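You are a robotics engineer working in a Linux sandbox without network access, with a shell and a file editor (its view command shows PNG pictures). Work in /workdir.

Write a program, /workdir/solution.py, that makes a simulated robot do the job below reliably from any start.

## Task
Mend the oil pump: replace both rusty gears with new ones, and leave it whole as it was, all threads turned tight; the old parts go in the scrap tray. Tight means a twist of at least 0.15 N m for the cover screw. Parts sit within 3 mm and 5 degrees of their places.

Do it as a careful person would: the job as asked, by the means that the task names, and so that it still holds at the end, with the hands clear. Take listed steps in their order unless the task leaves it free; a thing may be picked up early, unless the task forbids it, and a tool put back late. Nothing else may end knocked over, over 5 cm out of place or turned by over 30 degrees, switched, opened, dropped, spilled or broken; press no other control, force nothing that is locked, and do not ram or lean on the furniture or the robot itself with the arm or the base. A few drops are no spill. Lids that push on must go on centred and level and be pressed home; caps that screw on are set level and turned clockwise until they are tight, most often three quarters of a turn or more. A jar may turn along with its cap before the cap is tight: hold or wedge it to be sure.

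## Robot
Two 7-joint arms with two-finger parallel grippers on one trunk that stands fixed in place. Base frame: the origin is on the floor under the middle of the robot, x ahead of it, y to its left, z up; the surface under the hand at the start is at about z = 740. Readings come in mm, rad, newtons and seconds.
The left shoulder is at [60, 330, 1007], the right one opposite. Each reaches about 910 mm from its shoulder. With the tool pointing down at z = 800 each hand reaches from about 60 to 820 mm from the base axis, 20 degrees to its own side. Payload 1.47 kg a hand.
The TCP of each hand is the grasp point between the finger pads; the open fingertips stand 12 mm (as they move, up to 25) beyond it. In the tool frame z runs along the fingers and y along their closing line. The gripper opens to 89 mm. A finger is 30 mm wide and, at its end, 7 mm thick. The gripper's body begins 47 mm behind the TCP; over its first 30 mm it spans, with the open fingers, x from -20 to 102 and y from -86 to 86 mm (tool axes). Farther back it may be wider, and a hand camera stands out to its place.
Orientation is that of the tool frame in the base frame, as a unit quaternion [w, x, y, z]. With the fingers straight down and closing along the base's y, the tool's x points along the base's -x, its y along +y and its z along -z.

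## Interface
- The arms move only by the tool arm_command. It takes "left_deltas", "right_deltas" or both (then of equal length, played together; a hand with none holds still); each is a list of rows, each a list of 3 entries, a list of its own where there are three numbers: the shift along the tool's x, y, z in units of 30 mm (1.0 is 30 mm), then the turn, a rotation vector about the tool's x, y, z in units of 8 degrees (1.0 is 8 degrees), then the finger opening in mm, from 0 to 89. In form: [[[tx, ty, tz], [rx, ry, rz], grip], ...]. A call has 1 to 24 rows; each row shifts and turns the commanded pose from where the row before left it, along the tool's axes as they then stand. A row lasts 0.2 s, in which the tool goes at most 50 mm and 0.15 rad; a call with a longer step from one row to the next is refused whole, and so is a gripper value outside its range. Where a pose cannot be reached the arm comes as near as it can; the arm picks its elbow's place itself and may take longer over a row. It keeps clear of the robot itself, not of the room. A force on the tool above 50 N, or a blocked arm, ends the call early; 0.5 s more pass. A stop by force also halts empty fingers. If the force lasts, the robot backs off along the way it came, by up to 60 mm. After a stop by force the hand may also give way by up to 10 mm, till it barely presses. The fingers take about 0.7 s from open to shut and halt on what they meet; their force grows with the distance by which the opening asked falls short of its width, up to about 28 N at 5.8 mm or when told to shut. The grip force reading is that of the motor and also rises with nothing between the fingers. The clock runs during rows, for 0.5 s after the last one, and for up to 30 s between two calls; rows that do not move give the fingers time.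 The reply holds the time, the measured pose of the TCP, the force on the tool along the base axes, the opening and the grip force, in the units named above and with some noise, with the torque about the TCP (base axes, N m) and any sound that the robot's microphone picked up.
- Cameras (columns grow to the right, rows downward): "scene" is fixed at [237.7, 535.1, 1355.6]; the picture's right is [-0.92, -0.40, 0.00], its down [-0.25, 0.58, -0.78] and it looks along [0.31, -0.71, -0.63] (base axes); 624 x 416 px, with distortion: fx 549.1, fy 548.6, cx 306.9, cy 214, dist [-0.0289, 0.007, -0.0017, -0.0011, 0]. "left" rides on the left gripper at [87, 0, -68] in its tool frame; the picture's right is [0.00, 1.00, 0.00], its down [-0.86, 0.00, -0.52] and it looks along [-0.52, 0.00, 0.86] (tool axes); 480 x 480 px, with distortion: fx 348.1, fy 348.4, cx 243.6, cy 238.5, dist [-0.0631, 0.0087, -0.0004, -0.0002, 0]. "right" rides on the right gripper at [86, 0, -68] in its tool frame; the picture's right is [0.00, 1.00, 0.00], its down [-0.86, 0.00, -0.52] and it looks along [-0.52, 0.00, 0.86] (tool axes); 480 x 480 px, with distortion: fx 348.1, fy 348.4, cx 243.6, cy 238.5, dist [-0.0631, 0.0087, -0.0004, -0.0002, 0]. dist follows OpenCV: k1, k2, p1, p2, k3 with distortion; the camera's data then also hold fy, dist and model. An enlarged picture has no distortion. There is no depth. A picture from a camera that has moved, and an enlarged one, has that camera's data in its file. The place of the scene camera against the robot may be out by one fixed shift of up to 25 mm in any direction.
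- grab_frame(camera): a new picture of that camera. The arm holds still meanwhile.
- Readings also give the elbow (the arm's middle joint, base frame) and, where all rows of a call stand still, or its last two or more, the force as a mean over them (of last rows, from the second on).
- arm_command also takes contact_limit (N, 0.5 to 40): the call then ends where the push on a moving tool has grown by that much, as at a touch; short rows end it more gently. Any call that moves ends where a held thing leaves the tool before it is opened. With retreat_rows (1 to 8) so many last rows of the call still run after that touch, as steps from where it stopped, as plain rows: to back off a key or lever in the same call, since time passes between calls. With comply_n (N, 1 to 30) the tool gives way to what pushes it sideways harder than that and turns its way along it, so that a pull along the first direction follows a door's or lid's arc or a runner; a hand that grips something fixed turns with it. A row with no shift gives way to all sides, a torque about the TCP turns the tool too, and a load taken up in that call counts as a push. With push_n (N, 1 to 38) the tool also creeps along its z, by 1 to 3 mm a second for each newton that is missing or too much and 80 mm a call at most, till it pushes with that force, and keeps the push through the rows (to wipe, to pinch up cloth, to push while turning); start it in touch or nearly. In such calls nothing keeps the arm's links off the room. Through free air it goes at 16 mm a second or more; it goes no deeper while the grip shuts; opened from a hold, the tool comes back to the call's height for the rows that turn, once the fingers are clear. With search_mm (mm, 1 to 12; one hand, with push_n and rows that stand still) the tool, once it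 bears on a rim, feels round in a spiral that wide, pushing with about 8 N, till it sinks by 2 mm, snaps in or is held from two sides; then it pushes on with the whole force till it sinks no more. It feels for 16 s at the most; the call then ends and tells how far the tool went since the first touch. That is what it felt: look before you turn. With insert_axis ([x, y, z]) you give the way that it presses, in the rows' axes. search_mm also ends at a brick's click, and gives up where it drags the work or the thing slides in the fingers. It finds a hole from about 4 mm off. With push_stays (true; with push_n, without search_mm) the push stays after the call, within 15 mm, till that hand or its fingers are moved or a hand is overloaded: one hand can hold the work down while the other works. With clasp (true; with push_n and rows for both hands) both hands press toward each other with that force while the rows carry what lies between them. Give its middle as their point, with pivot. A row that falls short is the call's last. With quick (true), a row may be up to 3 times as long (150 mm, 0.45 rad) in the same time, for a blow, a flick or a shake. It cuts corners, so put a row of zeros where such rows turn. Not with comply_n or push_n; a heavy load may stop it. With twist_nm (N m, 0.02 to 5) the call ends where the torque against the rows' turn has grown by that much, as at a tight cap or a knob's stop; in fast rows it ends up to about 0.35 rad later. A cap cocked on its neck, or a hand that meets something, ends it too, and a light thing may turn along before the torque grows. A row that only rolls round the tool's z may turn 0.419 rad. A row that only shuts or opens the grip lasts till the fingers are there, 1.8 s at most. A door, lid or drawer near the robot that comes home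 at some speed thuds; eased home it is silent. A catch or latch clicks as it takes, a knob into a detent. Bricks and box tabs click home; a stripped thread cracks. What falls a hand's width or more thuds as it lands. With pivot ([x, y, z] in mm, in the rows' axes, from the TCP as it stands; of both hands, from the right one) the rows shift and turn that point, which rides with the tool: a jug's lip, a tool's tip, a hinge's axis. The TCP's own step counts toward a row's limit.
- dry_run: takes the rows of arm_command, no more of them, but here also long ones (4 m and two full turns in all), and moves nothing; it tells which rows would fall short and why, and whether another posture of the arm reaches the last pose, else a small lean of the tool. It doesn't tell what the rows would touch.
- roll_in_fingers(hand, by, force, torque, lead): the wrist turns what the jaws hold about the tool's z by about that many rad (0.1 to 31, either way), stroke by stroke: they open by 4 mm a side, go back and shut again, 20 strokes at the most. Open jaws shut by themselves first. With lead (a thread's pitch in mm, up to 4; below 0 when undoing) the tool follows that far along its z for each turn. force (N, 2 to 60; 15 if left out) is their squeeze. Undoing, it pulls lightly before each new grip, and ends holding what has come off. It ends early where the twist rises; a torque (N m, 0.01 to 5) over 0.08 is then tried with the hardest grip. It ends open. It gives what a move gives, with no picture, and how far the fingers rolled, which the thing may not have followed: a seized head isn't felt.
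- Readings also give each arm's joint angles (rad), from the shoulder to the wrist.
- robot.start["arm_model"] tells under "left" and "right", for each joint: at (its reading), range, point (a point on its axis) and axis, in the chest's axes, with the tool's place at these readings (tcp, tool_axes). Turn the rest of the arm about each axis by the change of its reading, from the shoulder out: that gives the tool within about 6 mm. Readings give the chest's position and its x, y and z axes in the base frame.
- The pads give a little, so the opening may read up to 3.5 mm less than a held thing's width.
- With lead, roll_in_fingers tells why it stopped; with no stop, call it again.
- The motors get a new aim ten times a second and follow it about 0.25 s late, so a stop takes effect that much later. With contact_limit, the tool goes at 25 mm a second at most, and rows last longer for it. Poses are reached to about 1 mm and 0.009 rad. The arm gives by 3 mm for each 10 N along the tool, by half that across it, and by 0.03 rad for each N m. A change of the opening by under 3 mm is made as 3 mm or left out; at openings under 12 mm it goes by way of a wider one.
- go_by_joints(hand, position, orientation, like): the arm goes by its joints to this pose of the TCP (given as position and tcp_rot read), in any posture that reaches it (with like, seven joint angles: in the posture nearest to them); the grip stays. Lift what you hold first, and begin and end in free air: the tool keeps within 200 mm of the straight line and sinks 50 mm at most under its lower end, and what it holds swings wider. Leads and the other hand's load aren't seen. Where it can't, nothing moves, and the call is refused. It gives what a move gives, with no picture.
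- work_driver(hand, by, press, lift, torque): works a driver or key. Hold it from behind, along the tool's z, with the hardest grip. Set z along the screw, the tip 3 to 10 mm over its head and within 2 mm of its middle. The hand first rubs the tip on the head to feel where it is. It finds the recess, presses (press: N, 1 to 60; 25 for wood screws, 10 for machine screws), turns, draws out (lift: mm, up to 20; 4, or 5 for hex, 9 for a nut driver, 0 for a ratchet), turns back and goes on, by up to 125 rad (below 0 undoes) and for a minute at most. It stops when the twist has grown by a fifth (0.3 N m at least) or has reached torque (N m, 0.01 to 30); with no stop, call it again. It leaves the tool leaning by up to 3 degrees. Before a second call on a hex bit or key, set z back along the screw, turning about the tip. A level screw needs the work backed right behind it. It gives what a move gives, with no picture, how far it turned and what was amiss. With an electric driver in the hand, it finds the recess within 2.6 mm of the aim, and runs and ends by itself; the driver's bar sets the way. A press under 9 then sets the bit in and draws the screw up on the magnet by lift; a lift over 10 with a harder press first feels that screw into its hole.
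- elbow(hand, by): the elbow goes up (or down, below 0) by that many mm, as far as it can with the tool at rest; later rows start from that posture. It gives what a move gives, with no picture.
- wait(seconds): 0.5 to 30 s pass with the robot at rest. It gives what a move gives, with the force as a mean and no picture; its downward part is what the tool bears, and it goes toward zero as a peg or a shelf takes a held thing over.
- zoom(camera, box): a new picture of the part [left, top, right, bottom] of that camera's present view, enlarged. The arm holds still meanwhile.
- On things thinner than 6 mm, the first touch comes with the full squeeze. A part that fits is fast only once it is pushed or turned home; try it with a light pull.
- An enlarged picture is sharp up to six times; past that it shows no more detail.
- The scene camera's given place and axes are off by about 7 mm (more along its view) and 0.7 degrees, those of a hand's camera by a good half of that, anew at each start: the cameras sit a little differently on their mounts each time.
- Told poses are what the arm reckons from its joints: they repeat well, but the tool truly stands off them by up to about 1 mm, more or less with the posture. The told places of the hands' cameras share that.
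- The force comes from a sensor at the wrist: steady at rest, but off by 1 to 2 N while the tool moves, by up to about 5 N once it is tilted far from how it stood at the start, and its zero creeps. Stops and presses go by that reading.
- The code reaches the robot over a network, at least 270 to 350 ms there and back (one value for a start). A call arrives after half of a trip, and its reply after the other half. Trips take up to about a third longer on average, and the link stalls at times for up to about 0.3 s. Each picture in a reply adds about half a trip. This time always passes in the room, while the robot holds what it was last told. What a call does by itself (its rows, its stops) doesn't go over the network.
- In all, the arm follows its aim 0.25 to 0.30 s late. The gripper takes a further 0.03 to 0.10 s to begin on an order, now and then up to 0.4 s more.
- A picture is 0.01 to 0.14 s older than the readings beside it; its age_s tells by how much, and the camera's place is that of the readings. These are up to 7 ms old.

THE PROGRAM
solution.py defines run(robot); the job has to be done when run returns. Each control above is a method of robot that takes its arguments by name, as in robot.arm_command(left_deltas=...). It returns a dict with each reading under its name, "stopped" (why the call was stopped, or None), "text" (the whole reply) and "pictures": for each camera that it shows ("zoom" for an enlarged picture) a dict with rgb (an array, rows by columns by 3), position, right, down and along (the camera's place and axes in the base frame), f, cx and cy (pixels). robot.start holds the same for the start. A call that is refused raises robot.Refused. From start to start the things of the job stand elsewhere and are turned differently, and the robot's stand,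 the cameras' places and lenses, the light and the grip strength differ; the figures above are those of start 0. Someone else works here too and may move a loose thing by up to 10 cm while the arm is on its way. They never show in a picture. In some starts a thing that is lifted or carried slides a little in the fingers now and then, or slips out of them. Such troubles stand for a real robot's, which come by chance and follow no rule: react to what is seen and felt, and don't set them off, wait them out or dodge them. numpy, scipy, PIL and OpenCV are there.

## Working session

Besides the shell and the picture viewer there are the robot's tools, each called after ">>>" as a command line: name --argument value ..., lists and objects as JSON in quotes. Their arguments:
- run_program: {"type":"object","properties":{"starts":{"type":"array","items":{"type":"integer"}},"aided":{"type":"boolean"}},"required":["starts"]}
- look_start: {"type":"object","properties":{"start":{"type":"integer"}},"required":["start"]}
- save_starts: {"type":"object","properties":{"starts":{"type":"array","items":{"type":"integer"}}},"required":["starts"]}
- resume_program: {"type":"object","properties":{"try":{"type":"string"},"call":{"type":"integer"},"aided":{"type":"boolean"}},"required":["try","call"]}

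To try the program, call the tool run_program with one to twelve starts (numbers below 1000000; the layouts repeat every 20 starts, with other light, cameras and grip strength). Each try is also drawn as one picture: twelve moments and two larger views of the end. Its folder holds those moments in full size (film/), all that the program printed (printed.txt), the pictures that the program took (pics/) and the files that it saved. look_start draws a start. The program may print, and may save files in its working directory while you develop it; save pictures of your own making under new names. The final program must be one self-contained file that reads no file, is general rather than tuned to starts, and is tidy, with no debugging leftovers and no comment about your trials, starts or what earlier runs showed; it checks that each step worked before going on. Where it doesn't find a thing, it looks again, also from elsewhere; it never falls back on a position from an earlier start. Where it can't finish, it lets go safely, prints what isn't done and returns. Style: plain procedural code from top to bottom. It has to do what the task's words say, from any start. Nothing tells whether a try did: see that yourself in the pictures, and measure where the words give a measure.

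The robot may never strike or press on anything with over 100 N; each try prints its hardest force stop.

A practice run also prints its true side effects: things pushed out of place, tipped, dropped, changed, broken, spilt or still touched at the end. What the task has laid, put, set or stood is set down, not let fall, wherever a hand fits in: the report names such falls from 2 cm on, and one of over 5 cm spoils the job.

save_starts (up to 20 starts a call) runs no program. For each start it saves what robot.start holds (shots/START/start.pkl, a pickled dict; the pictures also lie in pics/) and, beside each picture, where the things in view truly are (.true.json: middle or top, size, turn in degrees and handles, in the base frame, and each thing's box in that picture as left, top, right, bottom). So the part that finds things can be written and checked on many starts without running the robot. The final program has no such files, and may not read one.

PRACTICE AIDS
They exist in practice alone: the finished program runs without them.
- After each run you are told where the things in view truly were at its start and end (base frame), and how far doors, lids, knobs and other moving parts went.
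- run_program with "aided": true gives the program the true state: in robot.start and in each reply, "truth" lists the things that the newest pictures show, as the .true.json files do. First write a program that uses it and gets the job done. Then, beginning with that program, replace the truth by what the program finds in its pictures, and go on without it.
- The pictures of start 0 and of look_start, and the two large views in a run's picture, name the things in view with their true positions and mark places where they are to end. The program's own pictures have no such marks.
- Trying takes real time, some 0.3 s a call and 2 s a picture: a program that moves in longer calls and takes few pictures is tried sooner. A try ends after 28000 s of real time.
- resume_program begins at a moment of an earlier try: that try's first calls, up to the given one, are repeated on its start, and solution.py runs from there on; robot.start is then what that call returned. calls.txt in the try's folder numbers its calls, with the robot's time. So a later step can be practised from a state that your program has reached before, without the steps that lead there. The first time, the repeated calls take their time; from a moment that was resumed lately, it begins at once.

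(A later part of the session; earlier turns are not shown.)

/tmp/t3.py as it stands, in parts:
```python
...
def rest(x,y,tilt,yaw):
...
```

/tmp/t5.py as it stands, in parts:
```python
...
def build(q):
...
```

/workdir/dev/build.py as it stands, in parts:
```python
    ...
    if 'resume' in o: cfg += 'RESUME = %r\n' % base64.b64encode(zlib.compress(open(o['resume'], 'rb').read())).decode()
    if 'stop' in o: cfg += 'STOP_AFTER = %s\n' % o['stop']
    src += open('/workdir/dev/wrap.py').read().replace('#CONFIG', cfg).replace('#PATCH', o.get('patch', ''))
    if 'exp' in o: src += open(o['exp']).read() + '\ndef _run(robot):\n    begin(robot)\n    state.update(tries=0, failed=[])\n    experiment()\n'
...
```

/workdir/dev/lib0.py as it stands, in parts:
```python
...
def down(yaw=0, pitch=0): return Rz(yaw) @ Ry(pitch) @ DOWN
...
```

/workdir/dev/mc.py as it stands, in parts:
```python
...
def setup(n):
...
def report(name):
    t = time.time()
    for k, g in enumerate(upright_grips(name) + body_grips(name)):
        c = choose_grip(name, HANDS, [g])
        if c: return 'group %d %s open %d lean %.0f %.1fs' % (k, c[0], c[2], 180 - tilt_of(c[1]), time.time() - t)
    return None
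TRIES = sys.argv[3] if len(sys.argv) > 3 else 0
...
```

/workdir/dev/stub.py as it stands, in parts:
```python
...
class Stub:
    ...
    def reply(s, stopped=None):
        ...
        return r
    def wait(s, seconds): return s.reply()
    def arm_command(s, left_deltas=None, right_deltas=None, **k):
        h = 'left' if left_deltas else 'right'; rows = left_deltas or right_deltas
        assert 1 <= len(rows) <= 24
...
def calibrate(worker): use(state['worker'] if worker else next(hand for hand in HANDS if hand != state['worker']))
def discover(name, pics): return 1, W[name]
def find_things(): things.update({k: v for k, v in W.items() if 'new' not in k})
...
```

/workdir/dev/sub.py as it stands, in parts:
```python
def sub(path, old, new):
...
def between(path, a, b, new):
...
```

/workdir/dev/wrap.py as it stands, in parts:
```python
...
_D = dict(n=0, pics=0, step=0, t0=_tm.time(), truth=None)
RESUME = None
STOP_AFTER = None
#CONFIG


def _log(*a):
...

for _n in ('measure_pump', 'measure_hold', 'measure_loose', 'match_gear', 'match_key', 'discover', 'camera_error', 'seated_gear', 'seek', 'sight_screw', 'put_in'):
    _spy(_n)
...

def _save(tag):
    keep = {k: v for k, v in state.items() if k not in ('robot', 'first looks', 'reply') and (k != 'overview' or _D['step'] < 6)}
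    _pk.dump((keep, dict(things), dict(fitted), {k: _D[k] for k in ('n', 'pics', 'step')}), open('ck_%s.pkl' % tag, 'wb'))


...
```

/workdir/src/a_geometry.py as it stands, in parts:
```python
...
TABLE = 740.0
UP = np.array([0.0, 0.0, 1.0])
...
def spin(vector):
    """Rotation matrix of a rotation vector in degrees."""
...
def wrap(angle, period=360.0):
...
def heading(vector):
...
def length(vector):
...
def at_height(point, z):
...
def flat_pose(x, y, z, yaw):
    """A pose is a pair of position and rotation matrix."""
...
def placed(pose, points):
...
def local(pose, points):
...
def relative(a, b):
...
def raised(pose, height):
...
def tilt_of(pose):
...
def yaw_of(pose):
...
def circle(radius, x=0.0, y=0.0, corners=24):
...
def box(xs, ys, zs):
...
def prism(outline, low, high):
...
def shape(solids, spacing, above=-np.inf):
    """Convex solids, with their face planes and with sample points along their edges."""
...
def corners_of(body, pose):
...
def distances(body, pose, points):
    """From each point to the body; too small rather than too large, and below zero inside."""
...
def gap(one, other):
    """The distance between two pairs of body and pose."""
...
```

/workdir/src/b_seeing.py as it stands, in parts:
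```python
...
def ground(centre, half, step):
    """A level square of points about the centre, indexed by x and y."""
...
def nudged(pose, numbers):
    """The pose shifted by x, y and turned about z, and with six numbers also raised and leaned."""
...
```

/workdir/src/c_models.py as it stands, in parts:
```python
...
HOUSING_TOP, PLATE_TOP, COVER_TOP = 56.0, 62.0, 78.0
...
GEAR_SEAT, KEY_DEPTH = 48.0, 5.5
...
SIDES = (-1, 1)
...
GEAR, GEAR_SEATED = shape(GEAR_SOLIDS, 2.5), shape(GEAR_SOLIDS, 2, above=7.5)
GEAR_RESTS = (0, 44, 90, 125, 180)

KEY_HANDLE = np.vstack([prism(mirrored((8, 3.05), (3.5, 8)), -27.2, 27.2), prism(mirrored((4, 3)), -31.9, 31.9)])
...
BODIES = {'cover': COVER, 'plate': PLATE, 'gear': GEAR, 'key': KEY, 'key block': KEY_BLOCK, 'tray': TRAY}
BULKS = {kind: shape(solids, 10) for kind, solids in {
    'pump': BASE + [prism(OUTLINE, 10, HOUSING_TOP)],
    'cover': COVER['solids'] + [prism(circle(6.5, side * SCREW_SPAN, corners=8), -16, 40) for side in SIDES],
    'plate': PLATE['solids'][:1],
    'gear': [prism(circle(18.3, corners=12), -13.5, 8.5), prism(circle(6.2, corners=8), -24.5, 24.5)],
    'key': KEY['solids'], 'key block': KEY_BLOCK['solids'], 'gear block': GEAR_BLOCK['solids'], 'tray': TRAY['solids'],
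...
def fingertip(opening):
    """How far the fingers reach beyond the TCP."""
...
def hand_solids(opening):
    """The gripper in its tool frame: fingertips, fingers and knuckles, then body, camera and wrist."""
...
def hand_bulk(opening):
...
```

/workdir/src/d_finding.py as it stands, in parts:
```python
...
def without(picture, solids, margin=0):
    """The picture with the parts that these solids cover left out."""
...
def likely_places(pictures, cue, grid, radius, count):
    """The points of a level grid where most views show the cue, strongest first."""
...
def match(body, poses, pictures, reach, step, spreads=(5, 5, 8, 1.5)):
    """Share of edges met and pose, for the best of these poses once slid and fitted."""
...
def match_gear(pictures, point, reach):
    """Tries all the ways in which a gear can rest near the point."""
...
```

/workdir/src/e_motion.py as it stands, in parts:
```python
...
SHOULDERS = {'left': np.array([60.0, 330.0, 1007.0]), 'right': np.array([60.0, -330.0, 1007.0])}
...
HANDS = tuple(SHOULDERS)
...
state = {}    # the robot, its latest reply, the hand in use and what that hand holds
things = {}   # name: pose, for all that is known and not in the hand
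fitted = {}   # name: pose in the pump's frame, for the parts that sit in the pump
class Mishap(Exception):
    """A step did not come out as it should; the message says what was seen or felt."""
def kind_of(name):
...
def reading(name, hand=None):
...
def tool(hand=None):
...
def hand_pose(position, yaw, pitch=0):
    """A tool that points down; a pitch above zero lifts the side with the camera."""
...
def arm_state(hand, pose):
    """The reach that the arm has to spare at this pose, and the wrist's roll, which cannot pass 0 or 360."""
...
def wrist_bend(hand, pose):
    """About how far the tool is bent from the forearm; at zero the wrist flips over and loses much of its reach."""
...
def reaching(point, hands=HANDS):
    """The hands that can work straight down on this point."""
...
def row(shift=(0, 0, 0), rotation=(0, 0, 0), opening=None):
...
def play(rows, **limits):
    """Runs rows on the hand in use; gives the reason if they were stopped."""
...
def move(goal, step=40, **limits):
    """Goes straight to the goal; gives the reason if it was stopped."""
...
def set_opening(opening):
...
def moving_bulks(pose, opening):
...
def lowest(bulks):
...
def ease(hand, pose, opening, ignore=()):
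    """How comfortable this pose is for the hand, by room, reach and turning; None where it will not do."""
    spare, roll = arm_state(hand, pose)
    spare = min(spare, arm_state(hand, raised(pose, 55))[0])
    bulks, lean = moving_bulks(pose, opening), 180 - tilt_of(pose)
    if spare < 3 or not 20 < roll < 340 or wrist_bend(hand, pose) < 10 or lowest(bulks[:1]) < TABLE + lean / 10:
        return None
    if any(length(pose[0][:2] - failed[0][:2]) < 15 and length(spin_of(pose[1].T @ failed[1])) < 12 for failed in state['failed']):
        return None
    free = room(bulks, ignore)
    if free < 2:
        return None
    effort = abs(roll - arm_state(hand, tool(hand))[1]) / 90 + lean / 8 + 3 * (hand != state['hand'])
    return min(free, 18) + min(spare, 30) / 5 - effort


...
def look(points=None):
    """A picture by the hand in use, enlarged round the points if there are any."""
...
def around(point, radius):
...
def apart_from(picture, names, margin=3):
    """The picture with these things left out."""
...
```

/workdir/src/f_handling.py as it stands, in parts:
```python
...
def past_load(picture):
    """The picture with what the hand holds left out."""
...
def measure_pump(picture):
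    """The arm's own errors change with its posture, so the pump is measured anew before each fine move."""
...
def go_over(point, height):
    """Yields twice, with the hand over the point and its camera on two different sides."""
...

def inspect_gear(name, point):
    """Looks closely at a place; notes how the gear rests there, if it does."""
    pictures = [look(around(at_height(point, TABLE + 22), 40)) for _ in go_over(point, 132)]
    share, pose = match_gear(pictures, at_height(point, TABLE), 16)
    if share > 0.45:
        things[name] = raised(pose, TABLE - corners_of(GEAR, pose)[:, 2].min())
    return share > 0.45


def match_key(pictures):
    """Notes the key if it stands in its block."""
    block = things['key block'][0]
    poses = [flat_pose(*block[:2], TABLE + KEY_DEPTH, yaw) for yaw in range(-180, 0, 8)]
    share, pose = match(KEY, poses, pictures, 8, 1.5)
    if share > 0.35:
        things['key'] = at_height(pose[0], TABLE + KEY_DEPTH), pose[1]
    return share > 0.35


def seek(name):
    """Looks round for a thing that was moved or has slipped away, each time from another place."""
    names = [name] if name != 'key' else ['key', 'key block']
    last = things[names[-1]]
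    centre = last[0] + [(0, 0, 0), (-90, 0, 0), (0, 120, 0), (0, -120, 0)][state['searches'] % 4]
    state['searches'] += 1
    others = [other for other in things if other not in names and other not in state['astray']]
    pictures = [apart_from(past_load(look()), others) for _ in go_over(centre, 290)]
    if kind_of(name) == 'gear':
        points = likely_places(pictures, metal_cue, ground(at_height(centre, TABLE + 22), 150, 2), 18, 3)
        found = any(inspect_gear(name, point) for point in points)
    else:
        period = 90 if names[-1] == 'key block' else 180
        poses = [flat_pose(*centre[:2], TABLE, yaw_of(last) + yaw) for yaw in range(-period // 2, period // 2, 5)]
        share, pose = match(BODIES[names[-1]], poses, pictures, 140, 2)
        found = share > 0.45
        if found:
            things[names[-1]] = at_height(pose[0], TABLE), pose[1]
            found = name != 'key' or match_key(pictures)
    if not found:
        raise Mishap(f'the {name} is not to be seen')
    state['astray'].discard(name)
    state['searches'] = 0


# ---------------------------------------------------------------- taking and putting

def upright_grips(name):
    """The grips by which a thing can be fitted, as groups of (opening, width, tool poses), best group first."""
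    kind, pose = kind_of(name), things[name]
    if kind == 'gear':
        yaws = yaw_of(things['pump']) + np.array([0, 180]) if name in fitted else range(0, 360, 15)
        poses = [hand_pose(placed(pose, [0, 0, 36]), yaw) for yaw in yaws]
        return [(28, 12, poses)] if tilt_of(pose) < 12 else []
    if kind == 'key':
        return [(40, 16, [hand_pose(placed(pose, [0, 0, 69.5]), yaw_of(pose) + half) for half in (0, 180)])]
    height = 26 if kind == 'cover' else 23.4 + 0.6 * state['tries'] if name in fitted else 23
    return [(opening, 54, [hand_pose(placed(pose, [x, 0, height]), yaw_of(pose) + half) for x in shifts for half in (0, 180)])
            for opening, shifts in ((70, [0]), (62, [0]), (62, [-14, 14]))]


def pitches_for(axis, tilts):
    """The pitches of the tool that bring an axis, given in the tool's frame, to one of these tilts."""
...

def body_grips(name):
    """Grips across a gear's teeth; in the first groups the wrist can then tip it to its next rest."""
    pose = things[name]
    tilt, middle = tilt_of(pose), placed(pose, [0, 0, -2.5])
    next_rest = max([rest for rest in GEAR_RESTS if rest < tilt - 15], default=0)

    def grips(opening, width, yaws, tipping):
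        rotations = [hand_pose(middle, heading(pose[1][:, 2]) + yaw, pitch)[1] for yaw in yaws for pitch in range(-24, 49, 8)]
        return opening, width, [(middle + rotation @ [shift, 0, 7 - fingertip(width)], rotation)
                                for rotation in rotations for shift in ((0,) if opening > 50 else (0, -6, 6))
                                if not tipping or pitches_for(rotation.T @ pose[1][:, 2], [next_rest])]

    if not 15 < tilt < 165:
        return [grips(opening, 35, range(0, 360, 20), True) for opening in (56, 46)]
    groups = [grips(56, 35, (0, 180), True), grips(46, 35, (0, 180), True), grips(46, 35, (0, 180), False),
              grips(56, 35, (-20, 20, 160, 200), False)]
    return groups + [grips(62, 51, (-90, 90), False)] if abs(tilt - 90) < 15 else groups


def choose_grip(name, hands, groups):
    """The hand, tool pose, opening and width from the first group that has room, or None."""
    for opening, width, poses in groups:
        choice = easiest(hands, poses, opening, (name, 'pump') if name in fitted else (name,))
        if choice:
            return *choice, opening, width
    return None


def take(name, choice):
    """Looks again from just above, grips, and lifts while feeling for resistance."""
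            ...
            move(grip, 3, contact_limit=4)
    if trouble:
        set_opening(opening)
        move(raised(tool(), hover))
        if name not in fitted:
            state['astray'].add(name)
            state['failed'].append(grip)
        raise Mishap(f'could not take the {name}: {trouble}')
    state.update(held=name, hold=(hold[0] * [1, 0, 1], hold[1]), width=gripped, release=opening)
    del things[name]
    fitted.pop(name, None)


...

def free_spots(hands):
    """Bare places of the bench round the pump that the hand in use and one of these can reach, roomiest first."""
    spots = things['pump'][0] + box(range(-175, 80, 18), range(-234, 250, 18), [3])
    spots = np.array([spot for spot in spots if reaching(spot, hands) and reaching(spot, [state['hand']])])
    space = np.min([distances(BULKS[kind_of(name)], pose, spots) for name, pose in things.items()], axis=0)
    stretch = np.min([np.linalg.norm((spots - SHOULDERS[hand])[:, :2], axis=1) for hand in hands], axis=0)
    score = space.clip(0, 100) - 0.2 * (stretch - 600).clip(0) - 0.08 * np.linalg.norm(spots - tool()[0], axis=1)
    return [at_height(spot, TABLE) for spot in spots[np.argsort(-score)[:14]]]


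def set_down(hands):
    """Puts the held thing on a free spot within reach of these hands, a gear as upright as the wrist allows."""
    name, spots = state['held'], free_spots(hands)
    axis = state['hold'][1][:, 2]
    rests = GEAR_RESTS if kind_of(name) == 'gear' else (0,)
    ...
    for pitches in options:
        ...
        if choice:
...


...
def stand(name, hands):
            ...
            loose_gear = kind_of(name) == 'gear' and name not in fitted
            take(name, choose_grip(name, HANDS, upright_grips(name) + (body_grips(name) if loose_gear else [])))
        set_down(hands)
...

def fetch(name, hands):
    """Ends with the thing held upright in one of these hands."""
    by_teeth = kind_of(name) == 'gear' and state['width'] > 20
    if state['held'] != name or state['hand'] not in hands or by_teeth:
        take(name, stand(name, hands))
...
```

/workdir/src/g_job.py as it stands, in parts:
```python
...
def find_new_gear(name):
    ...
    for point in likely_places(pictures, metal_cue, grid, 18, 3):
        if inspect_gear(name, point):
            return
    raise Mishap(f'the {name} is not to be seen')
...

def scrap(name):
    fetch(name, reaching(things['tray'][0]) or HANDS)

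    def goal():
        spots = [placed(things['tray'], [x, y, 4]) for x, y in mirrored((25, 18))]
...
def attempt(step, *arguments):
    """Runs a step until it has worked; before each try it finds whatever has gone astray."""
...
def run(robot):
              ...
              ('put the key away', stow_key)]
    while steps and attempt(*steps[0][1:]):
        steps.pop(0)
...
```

```bash
cd /workdir && cat dev/sub.py && cat > /tmp/ed1.py <<'EOF'
import sys; sys.path.insert(0,'/workdir/dev'); from sub import *
between('/workdir/src/f_handling.py', 'def body_grips(name):', 'def choose_grip', '''def other_grips(name):
    """Grips by which a gear can be moved; in the first groups the wrist can then tip it to its next rest."""
    pose = things[name]
    tilt, axis = tilt_of(pose), pose[1][:, 2]
    next_rest = max([rest for rest in GEAR_RESTS if rest < tilt - 15], default=0)
    across = (0, 180) if 15 < tilt < 165 else range(0, 360, 20)

    def grips(opening, width, height, shifts, yaws=across, rolls=(0,), tipping=False):
        point = placed(pose, [0, 0, height])
        rotations = [spin(roll * axis) @ hand_pose(point, heading(axis) + yaw, pitch)[1]
                     for roll in rolls for yaw in yaws for pitch in range(-24, 49, 8)]
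        poses = [(point + rotation @ [shift, 0, 7 - fingertip(width)], rotation) for rotation in rotations for shift in shifts
                 if not tipping or pitches_for(rotation.T @ axis, [next_rest])]
        return opening, width, [grip for grip in poses if width > 20 or gap((hand_bulk(width), grip), (TEETH, pose)) > 1]

    yield grips(56, 35, -2.5, [0], tipping=True)
    yield grips(46, 35, -2.5, (0, -6, 6), tipping=True)
    yield grips(46, 35, -2.5, (0, -6, 6, -11, 11))
    for height in (19, -20):
        yield grips(24, 12, height, (0, -5, 5, -10, 10))
    if 15 < tilt < 165:
        yield grips(46, 35, -2.5, (0, -8, 8), rolls=(-15, 15, -30, 30, -45, 45))
        for height in (19, -20):
            yield grips(24, 12, height, (0, -10, 10), rolls=(-15, 15, -30, 30, -45, 45, -65, 65))
    if abs(tilt - 90) < 15:
        yield grips(62, 51, 0, (0, -8, 8), yaws=(-90, 90))


''')
sub('/workdir/src/f_handling.py', '''            take(name, choose_grip(name, HANDS, upright_grips(name) + (body_grips(name) if loose_gear else [])))''',
'''            take(name, choose_grip(name, HANDS, upright_grips(name)) or loose_gear and choose_grip(name, HANDS, other_grips(name)))''')
sub('/workdir/src/f_handling.py', '''    by_teeth = kind_of(name) == 'gear' and state['width'] > 20
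    if state['held'] != name or state['hand'] not in hands or by_teeth:''',
'''    if state['held'] != name or state['hand'] not in hands or not state['upright']:''')
sub('/workdir/src/f_handling.py', '''    state.update(held=name, hold=(hold[0] * [1, 0, 1], hold[1]), width=gripped, release=opening)
''', '''    state.update(held=name, hold=(hold[0] * [1, 0, 1], hold[1]), width=gripped, release=opening,
                 upright=kind_of(name) != 'gear' or opening == STUB_OPENING)
''')
sub('/workdir/src/f_handling.py', "        return [(28, 12, poses)] if", "        return [(STUB_OPENING, 12, poses)] if")
sub('/workdir/src/f_handling.py', "def upright_grips(name):", "STUB_OPENING = 28\n\n\ndef upright_grips(name):")
sub('/workdir/src/c_models.py', "GEAR_RESTS = (0, 44, 90, 125, 180)\n", "TEETH = shape([prism(circle(18.3, corners=12), -13.5, 8.5)], 4)\nGEAR_RESTS = (0, 44, 90, 125, 180)\n")
sub('/workdir/src/c_models.py', "    'gear': [prism(circle(18.3, corners=12), -13.5, 8.5), prism(circle(6.2, corners=8), -24.5, 24.5)],", "    'gear': TEETH['solids'] + [prism(circle(6.2, corners=8), -24.5, 24.5)],")
sub('/workdir/dev/mc.py', "upright_grips(name) + body_grips(name)", "[*(upright_grips(name) or [(0, 0, [])]), *other_grips(name)]")
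EOF
python3 /tmp/ed1.py; python3 dev/mc.py first 0 | head -3; timeout 550 python3 dev/mc.py 1 200
```

```text
def sub(path, old, new):
    path = '/workdir/' + path
    s = open(path).read(); assert s.count(old) == 1, (path, old, s.count(old)); open(path, 'w').write(s.replace(old, new))
def between(path, a, b, new):
    path = '/workdir/' + path
    s = open(path).read(); i = s.index(a); j = s.index(b, i + 1) if b else len(s); open(path, 'w').write(s[:i] + new + s[j:])
0 [(89, None), (90, 'group 0 right open 56 lean 0 0.1s')]
1 [(0, 'group 0 right open 28 lean 0 0.2s'), (0, 'group 0 right open 28 lean 0 0.3s')]
2 [(0, 'group 0 right open 28 lean 0 0.2s'), (90, 'group 0 right open 56 lean 24 0.1s')]
NONE 10 layout 4 [520. -35.] tilt 125 ax -101 [(10, 'pump'), (19, 'gear block')] spare 164
NONE 26 layout 10 [ 570. -375.] tilt 125 ax 46 [(6, 'gear block'), (51, 'key block')] spare 198
NONE 30 layout 6 [ 543. -112.] tilt 125 ax 12 [(21, 'key block'), (22, 'pump')] spare 181
NONE 57 layout 5 [ 618. -139.] tilt 125 ax 33 [(4, 'gear block'), (16, 'key block')] spare 121
NONE 63 layout 5 [ 592. -151.] tilt 44 ax -113 [(4, 'key block'), (8, 'gear block')] spare 149
NONE 71 layout 7 [ 646. -252.] tilt 44 ax 85 [(6, 'gear block'), (55, 'new gear 2')] spare 120
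NONE 85 layout 13 [ 662. -233.] tilt 90 ax 139 [(1, 'gear block'), (47, 'pump')] spare 101
NONE 95 layout 6 [ 577. -113.] tilt 90 ax 3 [(1, 'pump'), (24, 'key block')] spare 150
NONE 127 layout 15 [ 677. -218.] tilt 44 ax -13 [(18, 'gear block'), (69, 'new gear 1')] spare 83
NONE 136 layout 18 [ 426. -301.] tilt 44 ax -114 [(4, 'key block'), (15, 'gear block')] spare 341
NONE 156 layout 15 [ 759. -180.] tilt 90 ax -27 [(10, 'new gear 2'), (19, 'gear block')] spare -4
NONE 159 layout 5 [ 589. -120.] tilt 125 ax 178 [(5, 'pump'), (24, 'gear block')] spare 141
NONE 180 layout 18 [ 527. -350.] tilt 90 ax -161 [(3, 'gear block'), (79, 'key block')] spare 243
NONE 186 layout 15 [789. -18.] tilt 125 ax 108 [(6, 'leaflet'), (55, 'pump')] spare -82
NONE 194 layout 2 [ 537. -194.] tilt 44 ax -9 [(16, 'key block'), (38, 'key')] spare 213
15 of 200Traceback (most recent call last):
  File "/tmp/ed1.py", line 2, in <module>
    between('/workdir/src/f_handling.py', 'def body_grips(name):', 'def choose_grip', '''def other_grips(name):
    ~~~~~~~^^^^^^^^^^^^^^^^^^^^^^^^^^^^^^^^^^^^^^^^^^^^^^^^^^^^^^^^^^^^^^^^^^^^^^^^^^^^^^^^^^^^^^^^^^^^^^^^^^^^
        """Grips by which a gear can be moved; in the first groups the wrist can then tip it to its next rest."""
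        ^^^^^^^^^^^^^^^^^^^^^^^^^^^^^^^^^^^^^^^^^^^^^^^^^^^^^^^^^^^^^^^^^^^^^^^^^^^^^^^^^^^^^^^^^^^^^^^^^^^^^^^^^
    ...<25 lines>...
    
    
    ''')
    ^^^^
  File "/workdir/dev/sub.py", line 6, in between
    s = open(path).read(); i = s.index(a); j = s.index(b, i + 1) if b else len(s); open(path, 'w').write(s[:i] + new + s[j:])
        ~~~~^^^^^^
FileNotFoundError: [Errno 2] No such file or directory: '/workdir//workdir/src/f_handling.py'
```

```bash
cd /workdir && sed -i "s#'/workdir/src/#'src/#; s#'/workdir/dev/mc#'dev/mc#" /tmp/ed1.py && echo "sub('src/c_models.py', 'prism(circle(115, corners=8), -310, -205)', 'prism(circle(75, corners=8), -310, -205)')" >> /tmp/ed1.py && python3 /tmp/ed1.py; python3 dev/mc.py first 0 | head -3; timeout 550 python3 dev/mc.py 1 200
```

```text
0 [(89, None), (90, 'group 1 right open 56 lean 0 0.5s')]
1 [(0, 'group 0 right open 28 lean 0 0.6s'), (0, 'group 0 right open 28 lean 0 0.7s')]
2 [(0, 'group 0 right open 28 lean 0 1.0s'), (90, 'group 1 right open 56 lean 24 0.7s')]
NONE 57 layout 5 [ 618. -139.] tilt 125 ax 33 [(4, 'gear block'), (16, 'key block')] spare 121
NONE 63 layout 5 [ 592. -151.] tilt 44 ax -113 [(4, 'key block'), (8, 'gear block')] spare 149
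2 of 200
```

```bash
cd /workdir && cat > /tmp/m2.py <<'EOF'
import sys
sys.argv=['x','none','0']
src=open('/workdir/dev/mc.py').read().split('TRIES = sys')[0]; exec(src); TRIES=0
setup(0); name='new gear 1'
print({k:(np.round(v[0]),round(yaw_of(v))) for k,v in things.items()})
for k,(op,w,poses) in enumerate(other_grips(name)):
    res=[]
    for p in poses:
        for h in ('right',):
            spare, roll = arm_state(h,p)
            b = moving_bulks(p,op); lean=180-tilt_of(p)
            if spare<3 or not 20<roll<340 or wrist_bend(h,p)<10 or lowest(b)<TABLE+lean/10: continue
            g={o:gap(b[0],(BULKS[kind_of(o)],q)) for o,q in things.items() if o!=name}
            o=min(g,key=g.get)
            each=[round(gap((shape([s],12),p),(BULKS[kind_of(o)],things[o]))) for s in hand_solids(op)] if g[o]>-8 else None
            res.append((round(g[o],1),o,round(roll),round(lean),round(g['leaflet']),round(g['cover']),each))
    print(k,op,len(poses),len(res)); [print('    ',r) for r in sorted(res,key=lambda r:-r[0])[:3]]
EOF
python3 /tmp/m2.py
```

```text
{'pump': (array([501., -70., 740.]), -90), 'plate': (array([501., -70., 796.]), -90), 'cover': (array([501., -70., 802.]), -90), 'old gear 1': (array([501., -55., 788.]), -90), 'old gear 2': (array([500., -85., 788.]), -90), 'tray': (array([500., 145., 740.]), -95), 'gear block': (array([ 491., -245.,  740.]), -90), 'key block': (array([ 363., -156.,  740.]), -116), 'leaflet': (array([ 667., -168.,  740.]), -12), 'key': (array([ 363., -159.,  746.]), -116), 'new gear 1': (array([ 620., -143.,  757.]), 150), 'new gear 2': (array([492.,  53., 757.]), -180)}
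0 56 8 6
     (np.float64(-24.6), 'leaflet', 224, 0, -25, 16, None)
     (np.float64(-29.3), 'leaflet', 222, 8, -29, 16, None)
     (np.float64(-32.5), 'leaflet', 40, 24, -33, 16, None)
1 46 24 17
     (np.float64(-23.2), 'leaflet', 225, 0, -23, 17, None)
     (np.float64(-24.6), 'leaflet', 224, 0, -25, 16, None)
     (np.float64(-25.9), 'leaflet', 224, 0, -26, 17, None)
2 46 100 71
     (np.float64(-13.4), 'leaflet', 56, 24, -13, 17, None)
     (np.float64(-13.5), 'leaflet', 55, 24, -13, 17, None)
     (np.float64(-13.5), 'leaflet', 55, 24, -14, 16, None)
3 24 13 8
     (np.float64(-23.6), 'leaflet', 45, 8, -24, 17, None)
     (np.float64(-26.4), 'leaflet', 225, 8, -26, 17, None)
     (np.float64(-27.3), 'leaflet', 42, 0, -27, 17, None)
4 24 2 2
     (np.float64(-14.0), 'leaflet', 46, 0, -14, 16, None)
     (np.float64(-18.2), 'leaflet', 226, 0, -18, 17, None)
5 46 360 34
     (np.float64(-1.9), 'cover', 38, 15, -2, -2, [107, 107, 109, 68, 47, 21, 36, -2, 26, 98])
     (np.float64(-1.9), 'cover', 36, 17, -2, -2, [107, 107, 108, 64, 47, 21, 37, -2, 28, 92])
     (np.float64(-1.9), 'cover', 216, 17, -2, -2, [64, 47, 21, 107, 107, 108, 33, -2, 28, 92])
6 24 104 12
     (np.float64(-2.5), 'leaflet', 39, 17, -2, -2, [-2, -1, 2, 14, 20, 47, 31, 4, 62, 113])
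     (np.float64(-2.5), 'leaflet', 219, 17, -2, 0, [14, 20, 47, -2, -1, 2, 21, 1, 62, 113])
     (np.float64(-4.3), 'leaflet', 36, 15, -4, -2, [-4, -3, -1, 10, 18, 44, 27, -1, 51, 121])
7 24 16 4
     (np.float64(-1.7), 'cover', 40, 15, 9, -2, [96, 96, 99, 69, 58, 32, 32, -2, 26, 98])
     (np.float64(-1.9), 'cover', 220, 15, 8, -2, [69, 58, 32, 96, 96, 99, 39, -2, 27, 98])
     (np.float64(-37.9), 'leaflet', 50, 15, -38, 33, None)
8 62 60 46
     (np.float64(1.2), 'cover', 313, 0, 6, 1, [80, 80, 76, 80, 80, 76, 1, 54, 45, 136])
     (np.float64(-0.3), 'leaflet', 314, 0, 0, 2, [13, 19, 32, 0, 2, 8, 26, 17, 9, 71])
     (np.float64(-1.4), 'cover', 123, 24, 2, -1, [75, 58, 51, 75, 58, 51, 36, 36, -1, 76])
```

```bash
cd /workdir && ls runs/030_start40/*.jpg | tail -8 && python3 dev/mont.py v/out.png 3 440 runs/030_start40/f005_LEAF*.jpg runs/030_start40/f013*.jpg runs/030_start40/f014*.jpg
```

```text
runs/030_start40/f011_LEAFLET_68.jpg
runs/030_start40/f012_GEAR_BLOCK_68.jpg
runs/030_start40/f012_KEY_59.jpg
runs/030_start40/f012_KEY_BLOCK_61.jpg
runs/030_start40/f013_GEAR_74.jpg
runs/030_start40/f014_GEAR_74.jpg
runs/030_start40/f015_GEAR_81.jpg
runs/030_start40/f016_GEAR_81.jpg
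missing runs/030_start40/f005_LEAF*.jpg[ WARN:0@0.013] global loadsave.cpp:275 findDecoder imread_('runs/030_start40/f005_LEAF*.jpg'): can't open/read file: check file path/integrity
```

View /workdir/v/out.png

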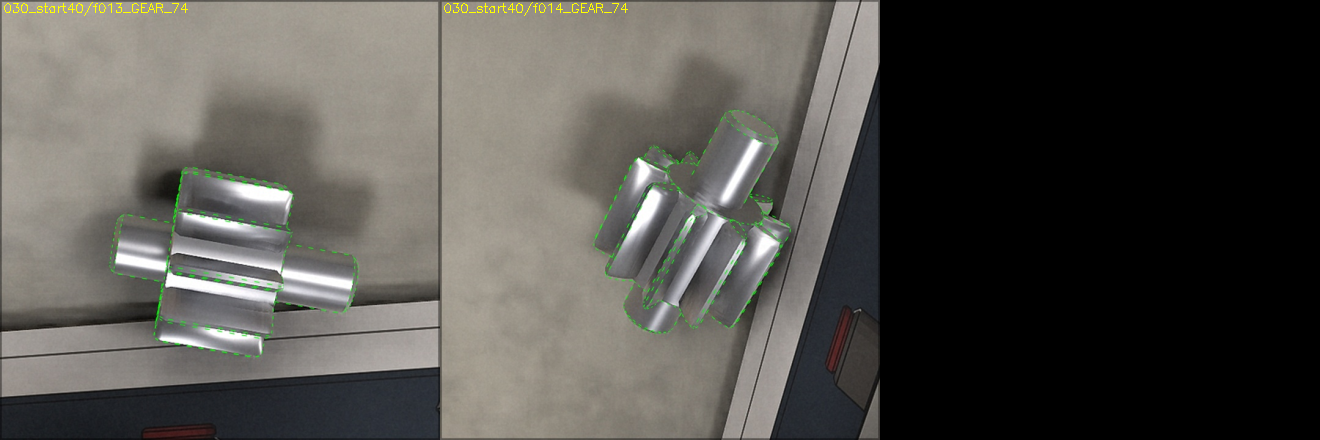

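```bash
cd /workdir && cat > /tmp/ed2.py <<'EOF'
import sys; sys.path.insert(0,'/workdir/dev'); from sub import *
F='src/f_handling.py'; G='src/g_job.py'; E='src/e_motion.py'
sub('src/c_models.py', "corners=8), -16, 40) for side in SIDES]", "corners=8), -16, 33) for side in SIDES]")
sub(F, '''    if 15 < tilt < 165:
        yield grips(46, 35, -2.5, (0, -8, 8), rolls=(-15, 15, -30, 30, -45, 45))
        for height in (19, -20):
            yield grips(24, 12, height, (0, -10, 10), rolls=(-15, 15, -30, 30, -45, 45, -65, 65))
    if abs(tilt - 90) < 15:
        yield grips(62, 51, 0, (0, -8, 8), yaws=(-90, 90))
''', '''    if abs(tilt - 90) < 15:
        yield grips(60, 49, 0, (0, -5, 5, -9, 9), yaws=(-90, 90))
    if 15 < tilt < 165:
        yield grips(46, 35, -2.5, (0, -8, 8), rolls=(-15, 15, -30, 30, -45, 45))
        for height in (19, -20):
            yield grips(24, 12, height, (0, -10, 10), rolls=(-15, 15, -30, 30, -45, 45, -65, 65))
''')
sub(E, "    if free < 2:\n", "    if free < 2 - state['tries'] / 2:\n")
between(F, 'def inspect_gear', 'def match_key', '''def inspect_gear(name, point, reach=16):
    """Looks closely at a point of the bench or of another level face; notes how the gear rests there, if it does."""
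    others = [other for other in things if kind_of(other) == 'gear' and other not in fitted and other != name]
    pictures = [apart_from(past_load(look(around(point + 22 * UP, 24 + reach))), others) for _ in go_over(point, 132)]
    share, pose = match_gear(pictures, point, reach)
    if share > 0.45:
        things[name] = raised(pose, point[2] - corners_of(GEAR, pose)[:, 2].min())
    return share > 0.45


''')
between(F, 'def seek(name):', '# ---------------------------------------------------------------- taking', '''def fell_on_something(name):
    """Looks for a thing that has slipped away on whatever was below it."""
    kind, last = kind_of(name), things[name]
    if length((last[0] - things['pump'][0])[:2]) > 55:
        faces = [things[other][0] + height * UP for other, height in (('tray', 4), ('gear block', 30)) if other in things]
        return kind == 'gear' and any(length((face - last[0])[:2]) < 80 and inspect_gear(name, face, 42) for face in faces)
    pictures = [look(around(at_height(last[0], TABLE + 75), 70)) for _ in go_over(last[0], 195)]
    measure_pump(without(pictures[-1], [placed(last, solid) for solid in BULKS[kind]['solids']]))
    seat = TABLE + {'gear': GEAR_SEAT, 'plate': HOUSING_TOP, 'cover': PLATE_TOP, 'key': COVER_TOP}[kind]
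    results = [match(GEAR_SEATED if kind == 'gear' else BODIES[kind],
                     [nudged((at_height(last[0], seat + rise), last[1]), [0, 0, yaw]) for yaw in range(-18, 18, 4)],
                     pictures, 14, 0.8, (3, 3, 6, 3, 3, 3)) for rise in range(0, 28, 4)]
    share, pose = max(results, key=lambda result: result[0] * (result[1][0][2] > seat - 3))
    if share < 0.45 or pose[0][2] < seat - 3:
        return False
    things[name] = pose
    if kind != 'key' and pose[0][2] < seat + 14:
        fitted[name] = relative(things['pump'], pose)
    return True


def look_round_for(name):
    """Searches the bench round the place where a thing was last, each time from elsewhere."""
    names = [name] if name != 'key' else ['key', 'key block']
    last = things[names[-1]]
    centre = last[0] + [(0, 0, 0), (-90, 0, 0), (0, 120, 0), (0, -120, 0)][state['searches'] % 4]
    others = [other for other in things if other not in names and other not in state['astray']]
    pictures = [apart_from(past_load(look()), others) for _ in go_over(centre, 290)]
    if kind_of(name) == 'gear':
        points = likely_places(pictures, metal_cue, ground(at_height(centre, TABLE + 22), 150, 2), 18, 3)
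        return any(inspect_gear(name, at_height(point, TABLE)) for point in points)
    period = 90 if names[-1] == 'key block' else 180
    poses = [flat_pose(*centre[:2], TABLE, yaw_of(last) + yaw) for yaw in range(-period // 2, period // 2, 5)]
    share, pose = match(BODIES[names[-1]], poses, pictures, 140, 2)
    if share > 0.45:
        things[names[-1]] = at_height(pose[0], TABLE), pose[1]
    return share > 0.45 and (name != 'key' or match_key(pictures))


def seek(name):
    """Finds a thing that was moved or has slipped away; fingers that have caught it anew first put it down."""
    if not state['held'] and state['opening'] == 0 and reading('width') > 3:
        move((at_height(tool()[0], TABLE + 30), tool()[1]), 5, contact_limit=3)
        set_opening(state['release'])
    fell = things[name][0][2] > TABLE + 30 and state['searches'] % 3 == 0
    if not (fell and fell_on_something(name) or look_round_for(name)):
        state['searches'] += 1
        raise Mishap(f'the {name} is not to be seen')
    state['astray'].discard(name)
    state['searches'] = 0


''')
sub(F, "from a stub", "x") if 0 else None
between(F, 'def free_spots', 'def set_down', '''def free_spots(hands):
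    """Bare places that the hand in use and one of these can reach, roomiest first; near the pump, since things may roll."""
    spots = things['pump'][0] + box(range(-175, 80, 18), range(-234, 250, 18), [3])
    spots = np.array([spot for spot in spots if reaching(spot, hands) and reaching(spot, [state['hand']])])
    space = np.min([distances(BULKS[kind_of(name)], pose, spots) for name, pose in things.items()], axis=0)
    stretch = np.min([np.linalg.norm((spots - SHOULDERS[hand])[:, :2], axis=1) for hand in hands], axis=0)
    outlying = (abs(spots - things['pump'][0])[:, :2] - [120, 200]).clip(0).max(1)
    score = space.clip(0, 100) - 1.3 * outlying - 0.2 * (stretch - 600).clip(0) - 0.08 * np.linalg.norm(spots - tool()[0], axis=1)
    return [at_height(spot, TABLE) for spot in spots[np.argsort(-score)[:14]]]


''')
sub(G, "        if inspect_gear(name, point):\n", "        if inspect_gear(name, at_height(point, TABLE)):\n")
sub(G, '''def scrap(name):
    fetch(''', '''def scrap(name):
    if name in things and (abs(local(things['tray'], things[name][0])) < [56, 51, 40]).all():
        return
    fetch(''')
between(G, "    while steps and attempt", None, '''    undone, stuck = [], False
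    for title, step, *arguments in steps:
        if stuck or not attempt(step, *arguments):
            undone.append(title)
            only_scrap_lost = step is scrap and state['astray'] == set(arguments)
            stuck = stuck or not only_scrap_lost
            state['astray'].clear()
    attempt(clear_hands)
    print('Not done: ' + '; '.join(undone) + '.' if undone else 'The pump is mended.')
''')
EOF
python3 /tmp/ed2.py; python3 dev/mc.py first 0 | head -2; sed -n 80,152p src/b_seeing.py
```

```text
0 [(89, 'group 6 right open 60 lean 0 1.1s'), (90, 'group 1 right open 56 lean 0 0.3s')]
1 [(0, 'group 0 right open 28 lean 0 0.5s'), (0, 'group 0 right open 28 lean 0 0.6s')]
    scale = picture['focal'][0] / length(placed(pose, points.mean(0)) - picture['camera'][0])
    width = max(reach * scale, 1.5)
    offsets = np.arange(-np.ceil(width) - 2, np.ceil(width) + 2.1, 0.5)
    lines = pixels[:, None] + offsets[:, None] * normals[:, None]
    colours = sum(sample(picture['image'], lines + side * along[:, None], cv2.BORDER_REPLICATE) for side in (-0.33, 0, 0.33)) / 3
    contrast = np.sqrt((ndimage.gaussian_filter1d(colours, 1.6, axis=1, order=1, mode='nearest') ** 2).mean(2)) * 4
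    peaks = contrast[:, 1:-1] * (contrast[:, 1:-1] >= contrast[:, :-2]) * (contrast[:, 1:-1] > contrast[:, 2:])
    best = (np.sqrt(peaks) * np.exp(-(offsets[1:-1] / width) ** 2)).argmax(1) + 1
    before, top, after = (contrast[np.arange(len(best)), best + i] for i in (-1, 0, 1))
    shifts = offsets[best] + 0.5 * ((after - before) / (2 * (2 * top - before - after) + 1e-9)).clip(-0.5, 0.5)
    shown = sample(picture['open'], pixels[:, None])[:, 0] * sizes / scale
    strength = top ** 2 / (top ** 2 + EDGE_CONTRAST ** 2) * (abs(shifts) < width)
    return dict(points=points, pixels=pixels + shifts[:, None] * normals, normals=normals / scale,
                weights=shown * strength, shown=shown, misses=shifts / scale, grain=max(0.25, 0.6 / scale))


def fit(body, arrange, spreads, reaches, numbers=None):
    """Finds the numbers for which arrange(numbers), a pose and its pictures, puts the body's edges on those seen.

    Gives the numbers and the share of the edges that were met."""
    spreads = np.array(spreads, float)
    numbers = np.zeros(len(spreads)) if numbers is None else numbers
    for reach in reaches:
        pose, pictures = arrange(numbers)
        traces = [trace_edges(body, pose, picture, reach) for picture in pictures]

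        def misses(trial):
            pose, pictures = arrange(trial)
            parts = [0.5 * trial / spreads]
            for picture, trace in zip(pictures, traces):
                miss = ((to_pixels(picture, placed(pose, trace['points'])) - trace['pixels']) * trace['normals']).sum(1)
                soft = max(trace['grain'], 0.35 * reach)
                parts.append(np.sign(miss) * soft * np.sqrt(trace['weights'] * np.log1p((miss / soft) ** 2)))
            return np.concatenate(parts)

        numbers = least_squares(misses, numbers, x_scale=spreads, max_nfev=6).x
    pose, pictures = arrange(numbers)
    traces = [trace_edges(body, pose, picture, reaches[-1]) for picture in pictures]
    met = sum(trace['weights'] @ np.exp(-0.5 * (trace['misses'] / trace['grain'] / 1.5) ** 2) for trace in traces)
    return numbers, met / (sum(trace['shown'].sum() for trace in traces) + 1)


def nudged(pose, numbers):
    """The pose shifted by x, y and turned about z, and with six numbers also raised and leaned."""
    x, y, yaw, z, lean_x, lean_y = np.r_[numbers, 0, 0, 0, 0][:6]
    return pose[0] + [x, y, z], spin([lean_x, lean_y, yaw]) @ pose[1]


def settle(body, pose, pictures, reaches, spreads=(5, 5, 8)):
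    numbers, share = fit(body, lambda numbers: (nudged(pose, numbers), pictures), spreads, reaches)
    return share, nudged(pose, numbers)


def camera_error(body, pose, pictures):
    """From views of one fixed body with the hand rolled differently: (share, camera correction, body's pose)."""
    def arrange(numbers):
        return nudged(pose, numbers[:3]), [corrected(picture, numbers[3:]) for picture in pictures]

    spreads = np.array([5, 5, 3, 5, 5, 8, 0.5, 0.5, 0.5])
    corners = body['points'][::15]
    targets = []
    for picture in pictures:
        rough = search(body, [nudged(pose, [0, 0, yaw]) for yaw in (0, -3, 3)], [picture], 30, 1.5)[0][1]
        targets.append(to_pixels(picture, placed(settle(body, rough, [picture], [5, 3, 2, 1], (5, 5, 3, 8, 1, 1))[1], corners)))

    def misses(numbers):
        pose, views = arrange(numbers)
        pixels = [to_pixels(view, placed(pose, corners)) for view in views]
        return np.r_[0.2 * (np.array(pixels) - targets).ravel(), numbers / spreads]

    numbers = least_squares(misses, np.zeros(9), x_scale=spreads, loss='soft_l1', f_scale=0.5).x
    numbers, share = fit(body, arrange, spreads, [2.5, 1.5, 1, 0.7], numbers)
    return share, numbers[3:], arrange(numbers)[0]
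```

```bash
cd /workdir && cat > /tmp/ed3.py <<'EOF'
import sys; sys.path.insert(0,'/workdir/dev'); from sub import *
F='src/f_handling.py'; G='src/g_job.py'; E='src/e_motion.py'
sub(F, "    measure_pump(without(pictures[-1], [placed(last, solid) for solid in BULKS[kind]['solids']]))\n", "")
sub(F, "    if kind != 'key' and pose[0][2] < seat + 14:", "    if kind == 'gear' and pose[0][2] < seat + 14:")
sub(F, "STUB_OPENING = 28\n\n\n", "")
sub(F, "[(STUB_OPENING, 12, poses)]", "[(28, 12, poses)]")
sub(F, """release=opening,
                 upright=kind_of(name) != 'gear' or opening == STUB_OPENING)""", "release=opening)")
sub(F, """    if state['held'] != name or state['hand'] not in hands or not state['upright']:""",
"""    askew = state['held'] == name and kind_of(name) == 'gear' and (state['width'] > 20 or state['hold'][1][2, 2] > -0.98)
    if state['held'] != name or state['hand'] not in hands or askew:""")
sub('dev/stub.py', "def discover(name, pics):", "def discover(name, pics, m):")
sub('dev/wrap.py', "def _save(tag):", '''import sys as _sys
_travel = travel
def travel(goal, opening=None):
    _travel(goal, opening)
    where = _sys._getframe(1).f_code.co_name
    if INJECT and state['held'] and where in ('set_down', 'scrap', 'put_in'):
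        rng = _D.setdefault('rng', np.random.default_rng(int(abs(state['robot'].start['left_position'][0]) * 10)))
        key = (state['held'], where)
        if key not in _D.setdefault('done', set()):
            _D['done'].add(key)
            if rng.random() < INJECT:
                _log('   INJECT', key)
                up = {'set_down': 18, 'scrap': 0, 'put_in': 0}[where]
                w = state['width'] + 8
                play([row((0, 0, -up)), row(), row(opening=w), row(opening=w), row(opening=w), row(), row(), row(), row(), row()])


def _save(tag):''')
sub('dev/wrap.py', "STOP_AFTER = None\n", "STOP_AFTER = None\nINJECT = 0\n")
sub('dev/wrap.py', "'seated_gear', 'seek',", "'seated_gear', 'look_round_for', 'fell_on_something',")
sub('dev/build.py', "    if 'stop' in o:", "    if 'inject' in o: cfg += 'INJECT = %s\\n' % o['inject']\n    if 'stop' in o:")
EOF
python3 /tmp/ed3.py; timeout 560 python3 dev/stub.py 0 3 0 2 3 5 11 12 14 15 16 17 18 19 2>&1 | tail -40
```

```text
layout 0 The pump is mended.
     sim 367 calls 147 cpu 17
layout 2 Traceback (most recent call last):
  File "/workdir/dev/stub.py", line 72, in <module>
    t0 = time.time(); r = Stub(n); print('layout', n, end=' ' if not V else '\n'); run(r); print('     sim %.0f calls %d cpu %.0f' % (r.t, r.calls, time.time() - t0))
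                                                                                   ~~~^^^
  File "<string>", line 1498, in run
  File "<string>", line 1457, in attempt
  File "/workdir/dev/stub.py", line 59, in calibrate
    def calibrate(worker): use(state['worker'] if worker else next(hand for hand in HANDS if hand != state['worker']))
                           ~~~^^^^^^^^^^^^^^^^^^^^^^^^^^^^^^^^^^^^^^^^^^^^^^^^^^^^^^^^^^^^^^^^^^^^^^^^^^^^^^^^^^^^^^^^
  File "<string>", line 679, in use
  File "<string>", line 673, in park
  File "<string>", line 648, in travel
  File "<string>", line 642, in raise_elbow
  File "<string>", line 510, in call
AttributeError: 'Stub' object has no attribute 'elbow'
```

```bash
cd /workdir && python3 - <<'EOF'
import sys; sys.path.insert(0,'/workdir/dev'); from sub import *
sub('dev/stub.py', "    def wait(s, seconds): return s.reply()\n", "    def wait(s, seconds): return s.reply()\n    def elbow(s, **k): return s.reply()\n")
EOF
(timeout 560 python3 dev/stub.py 0 3 2 3 5 11 12 14 2>&1 | tail -40) & (timeout 560 python3 dev/stub.py 0 4 15 16 17 18 19 6 2>&1 | tail -40); wait
```

```text
layout 2 The pump is mended.
     sim 267 calls 107 cpu 8
layout 3 The pump is mended.
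     sim 230 calls 97 cpu 7
layout 5 Setback: there is no room to set the cover down.
Setback: there is no room to set the plate down.
Setback: there is no room to set the plate down.
Setback: there is no room to set the plate down.
Setback: there is no room to set the plate down.
Setback: there is no room to set the plate down.
Setback: there is no room to set the plate down.
Setback: there is no room to set the plate down.
Setback: there is no room to set the plate down.
Setback: there is no room to set the plate down.
Setback: there is no room to set the plate down.
Setback: there is no room to set the plate down.
Setback: there is no room to set the plate down.
Setback: there is no room to set the plate down.
Setback: there is no room to set the plate down.
Not done: take the wear plate off; look at the old gears; put the first old gear in the tray; put the second old gear in the tray; fit the first new gear; fit the second new gear; fit the wear plate; fit the cover; take the key again; tighten the first screw; tighten the second screw; put the key away.
     sim 232 calls 87 cpu 21
layout 11 The pump is mended.
     sim 319 calls 129 cpu 10
layout 12 The pump is mended.
     sim 208 calls 88 cpu 5
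layout 14 The pump is mended.
     sim 235 calls 98 cpu 7
layout 15 Setback: the new gear 2 will not stand upright.
Setback: the new gear 2 will not stand upright.
Setback: the new gear 2 will not stand upright.
Setback: the new gear 2 will not stand upright.
Setback: the new gear 2 will not stand upright.
Setback: the new gear 2 will not stand upright.
Setback: the new gear 2 will not stand upright.
Not done: stand new gear 2 upright; take the key; undo the first screw; undo the second screw; put the key back; take the cover off; take the wear plate off; look at the old gears; put the first old gear in the tray; put the second old gear in the tray; fit the first new gear; fit the second new gear; fit the wear plate; fit the cover; take the key again; tighten the first screw; tighten the second screw; put the key away.
     sim 856 calls 396 cpu 66
layout 16 The pump is mended.
     sim 221 calls 91 cpu 7
layout 17 The pump is mended.
     sim 219 calls 91 cpu 6
layout 18 Setback: the new gear 2 will not stand upright.
Setback: the new gear 2 will not stand upright.
Setback: the new gear 2 will not stand upright.
Setback: the new gear 2 will not stand upright.
Setback: the new gear 2 will not stand upright.
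Setback: the new gear 2 will not stand upright.
Setback: the new gear 2 will not stand upright.
Not done: stand new gear 2 upright; take the key; undo the first screw; undo the second screw; put the key back; take the cover off; take the wear plate off; look at the old gears; put the first old gear in the tray; put the second old gear in the tray; fit the first new gear; fit the second new gear; fit the wear plate; fit the cover; take the key again; tighten the first screw; tighten the second screw; put the key away.
     sim 945 calls 395 cpu 53
layout 19 The pump is mended.
     sim 229 calls 93 cpu 6
layout 6 Setback: the new gear 2 will not stand upright.
The pump is mended.
     sim 434 calls 175 cpu 17
```

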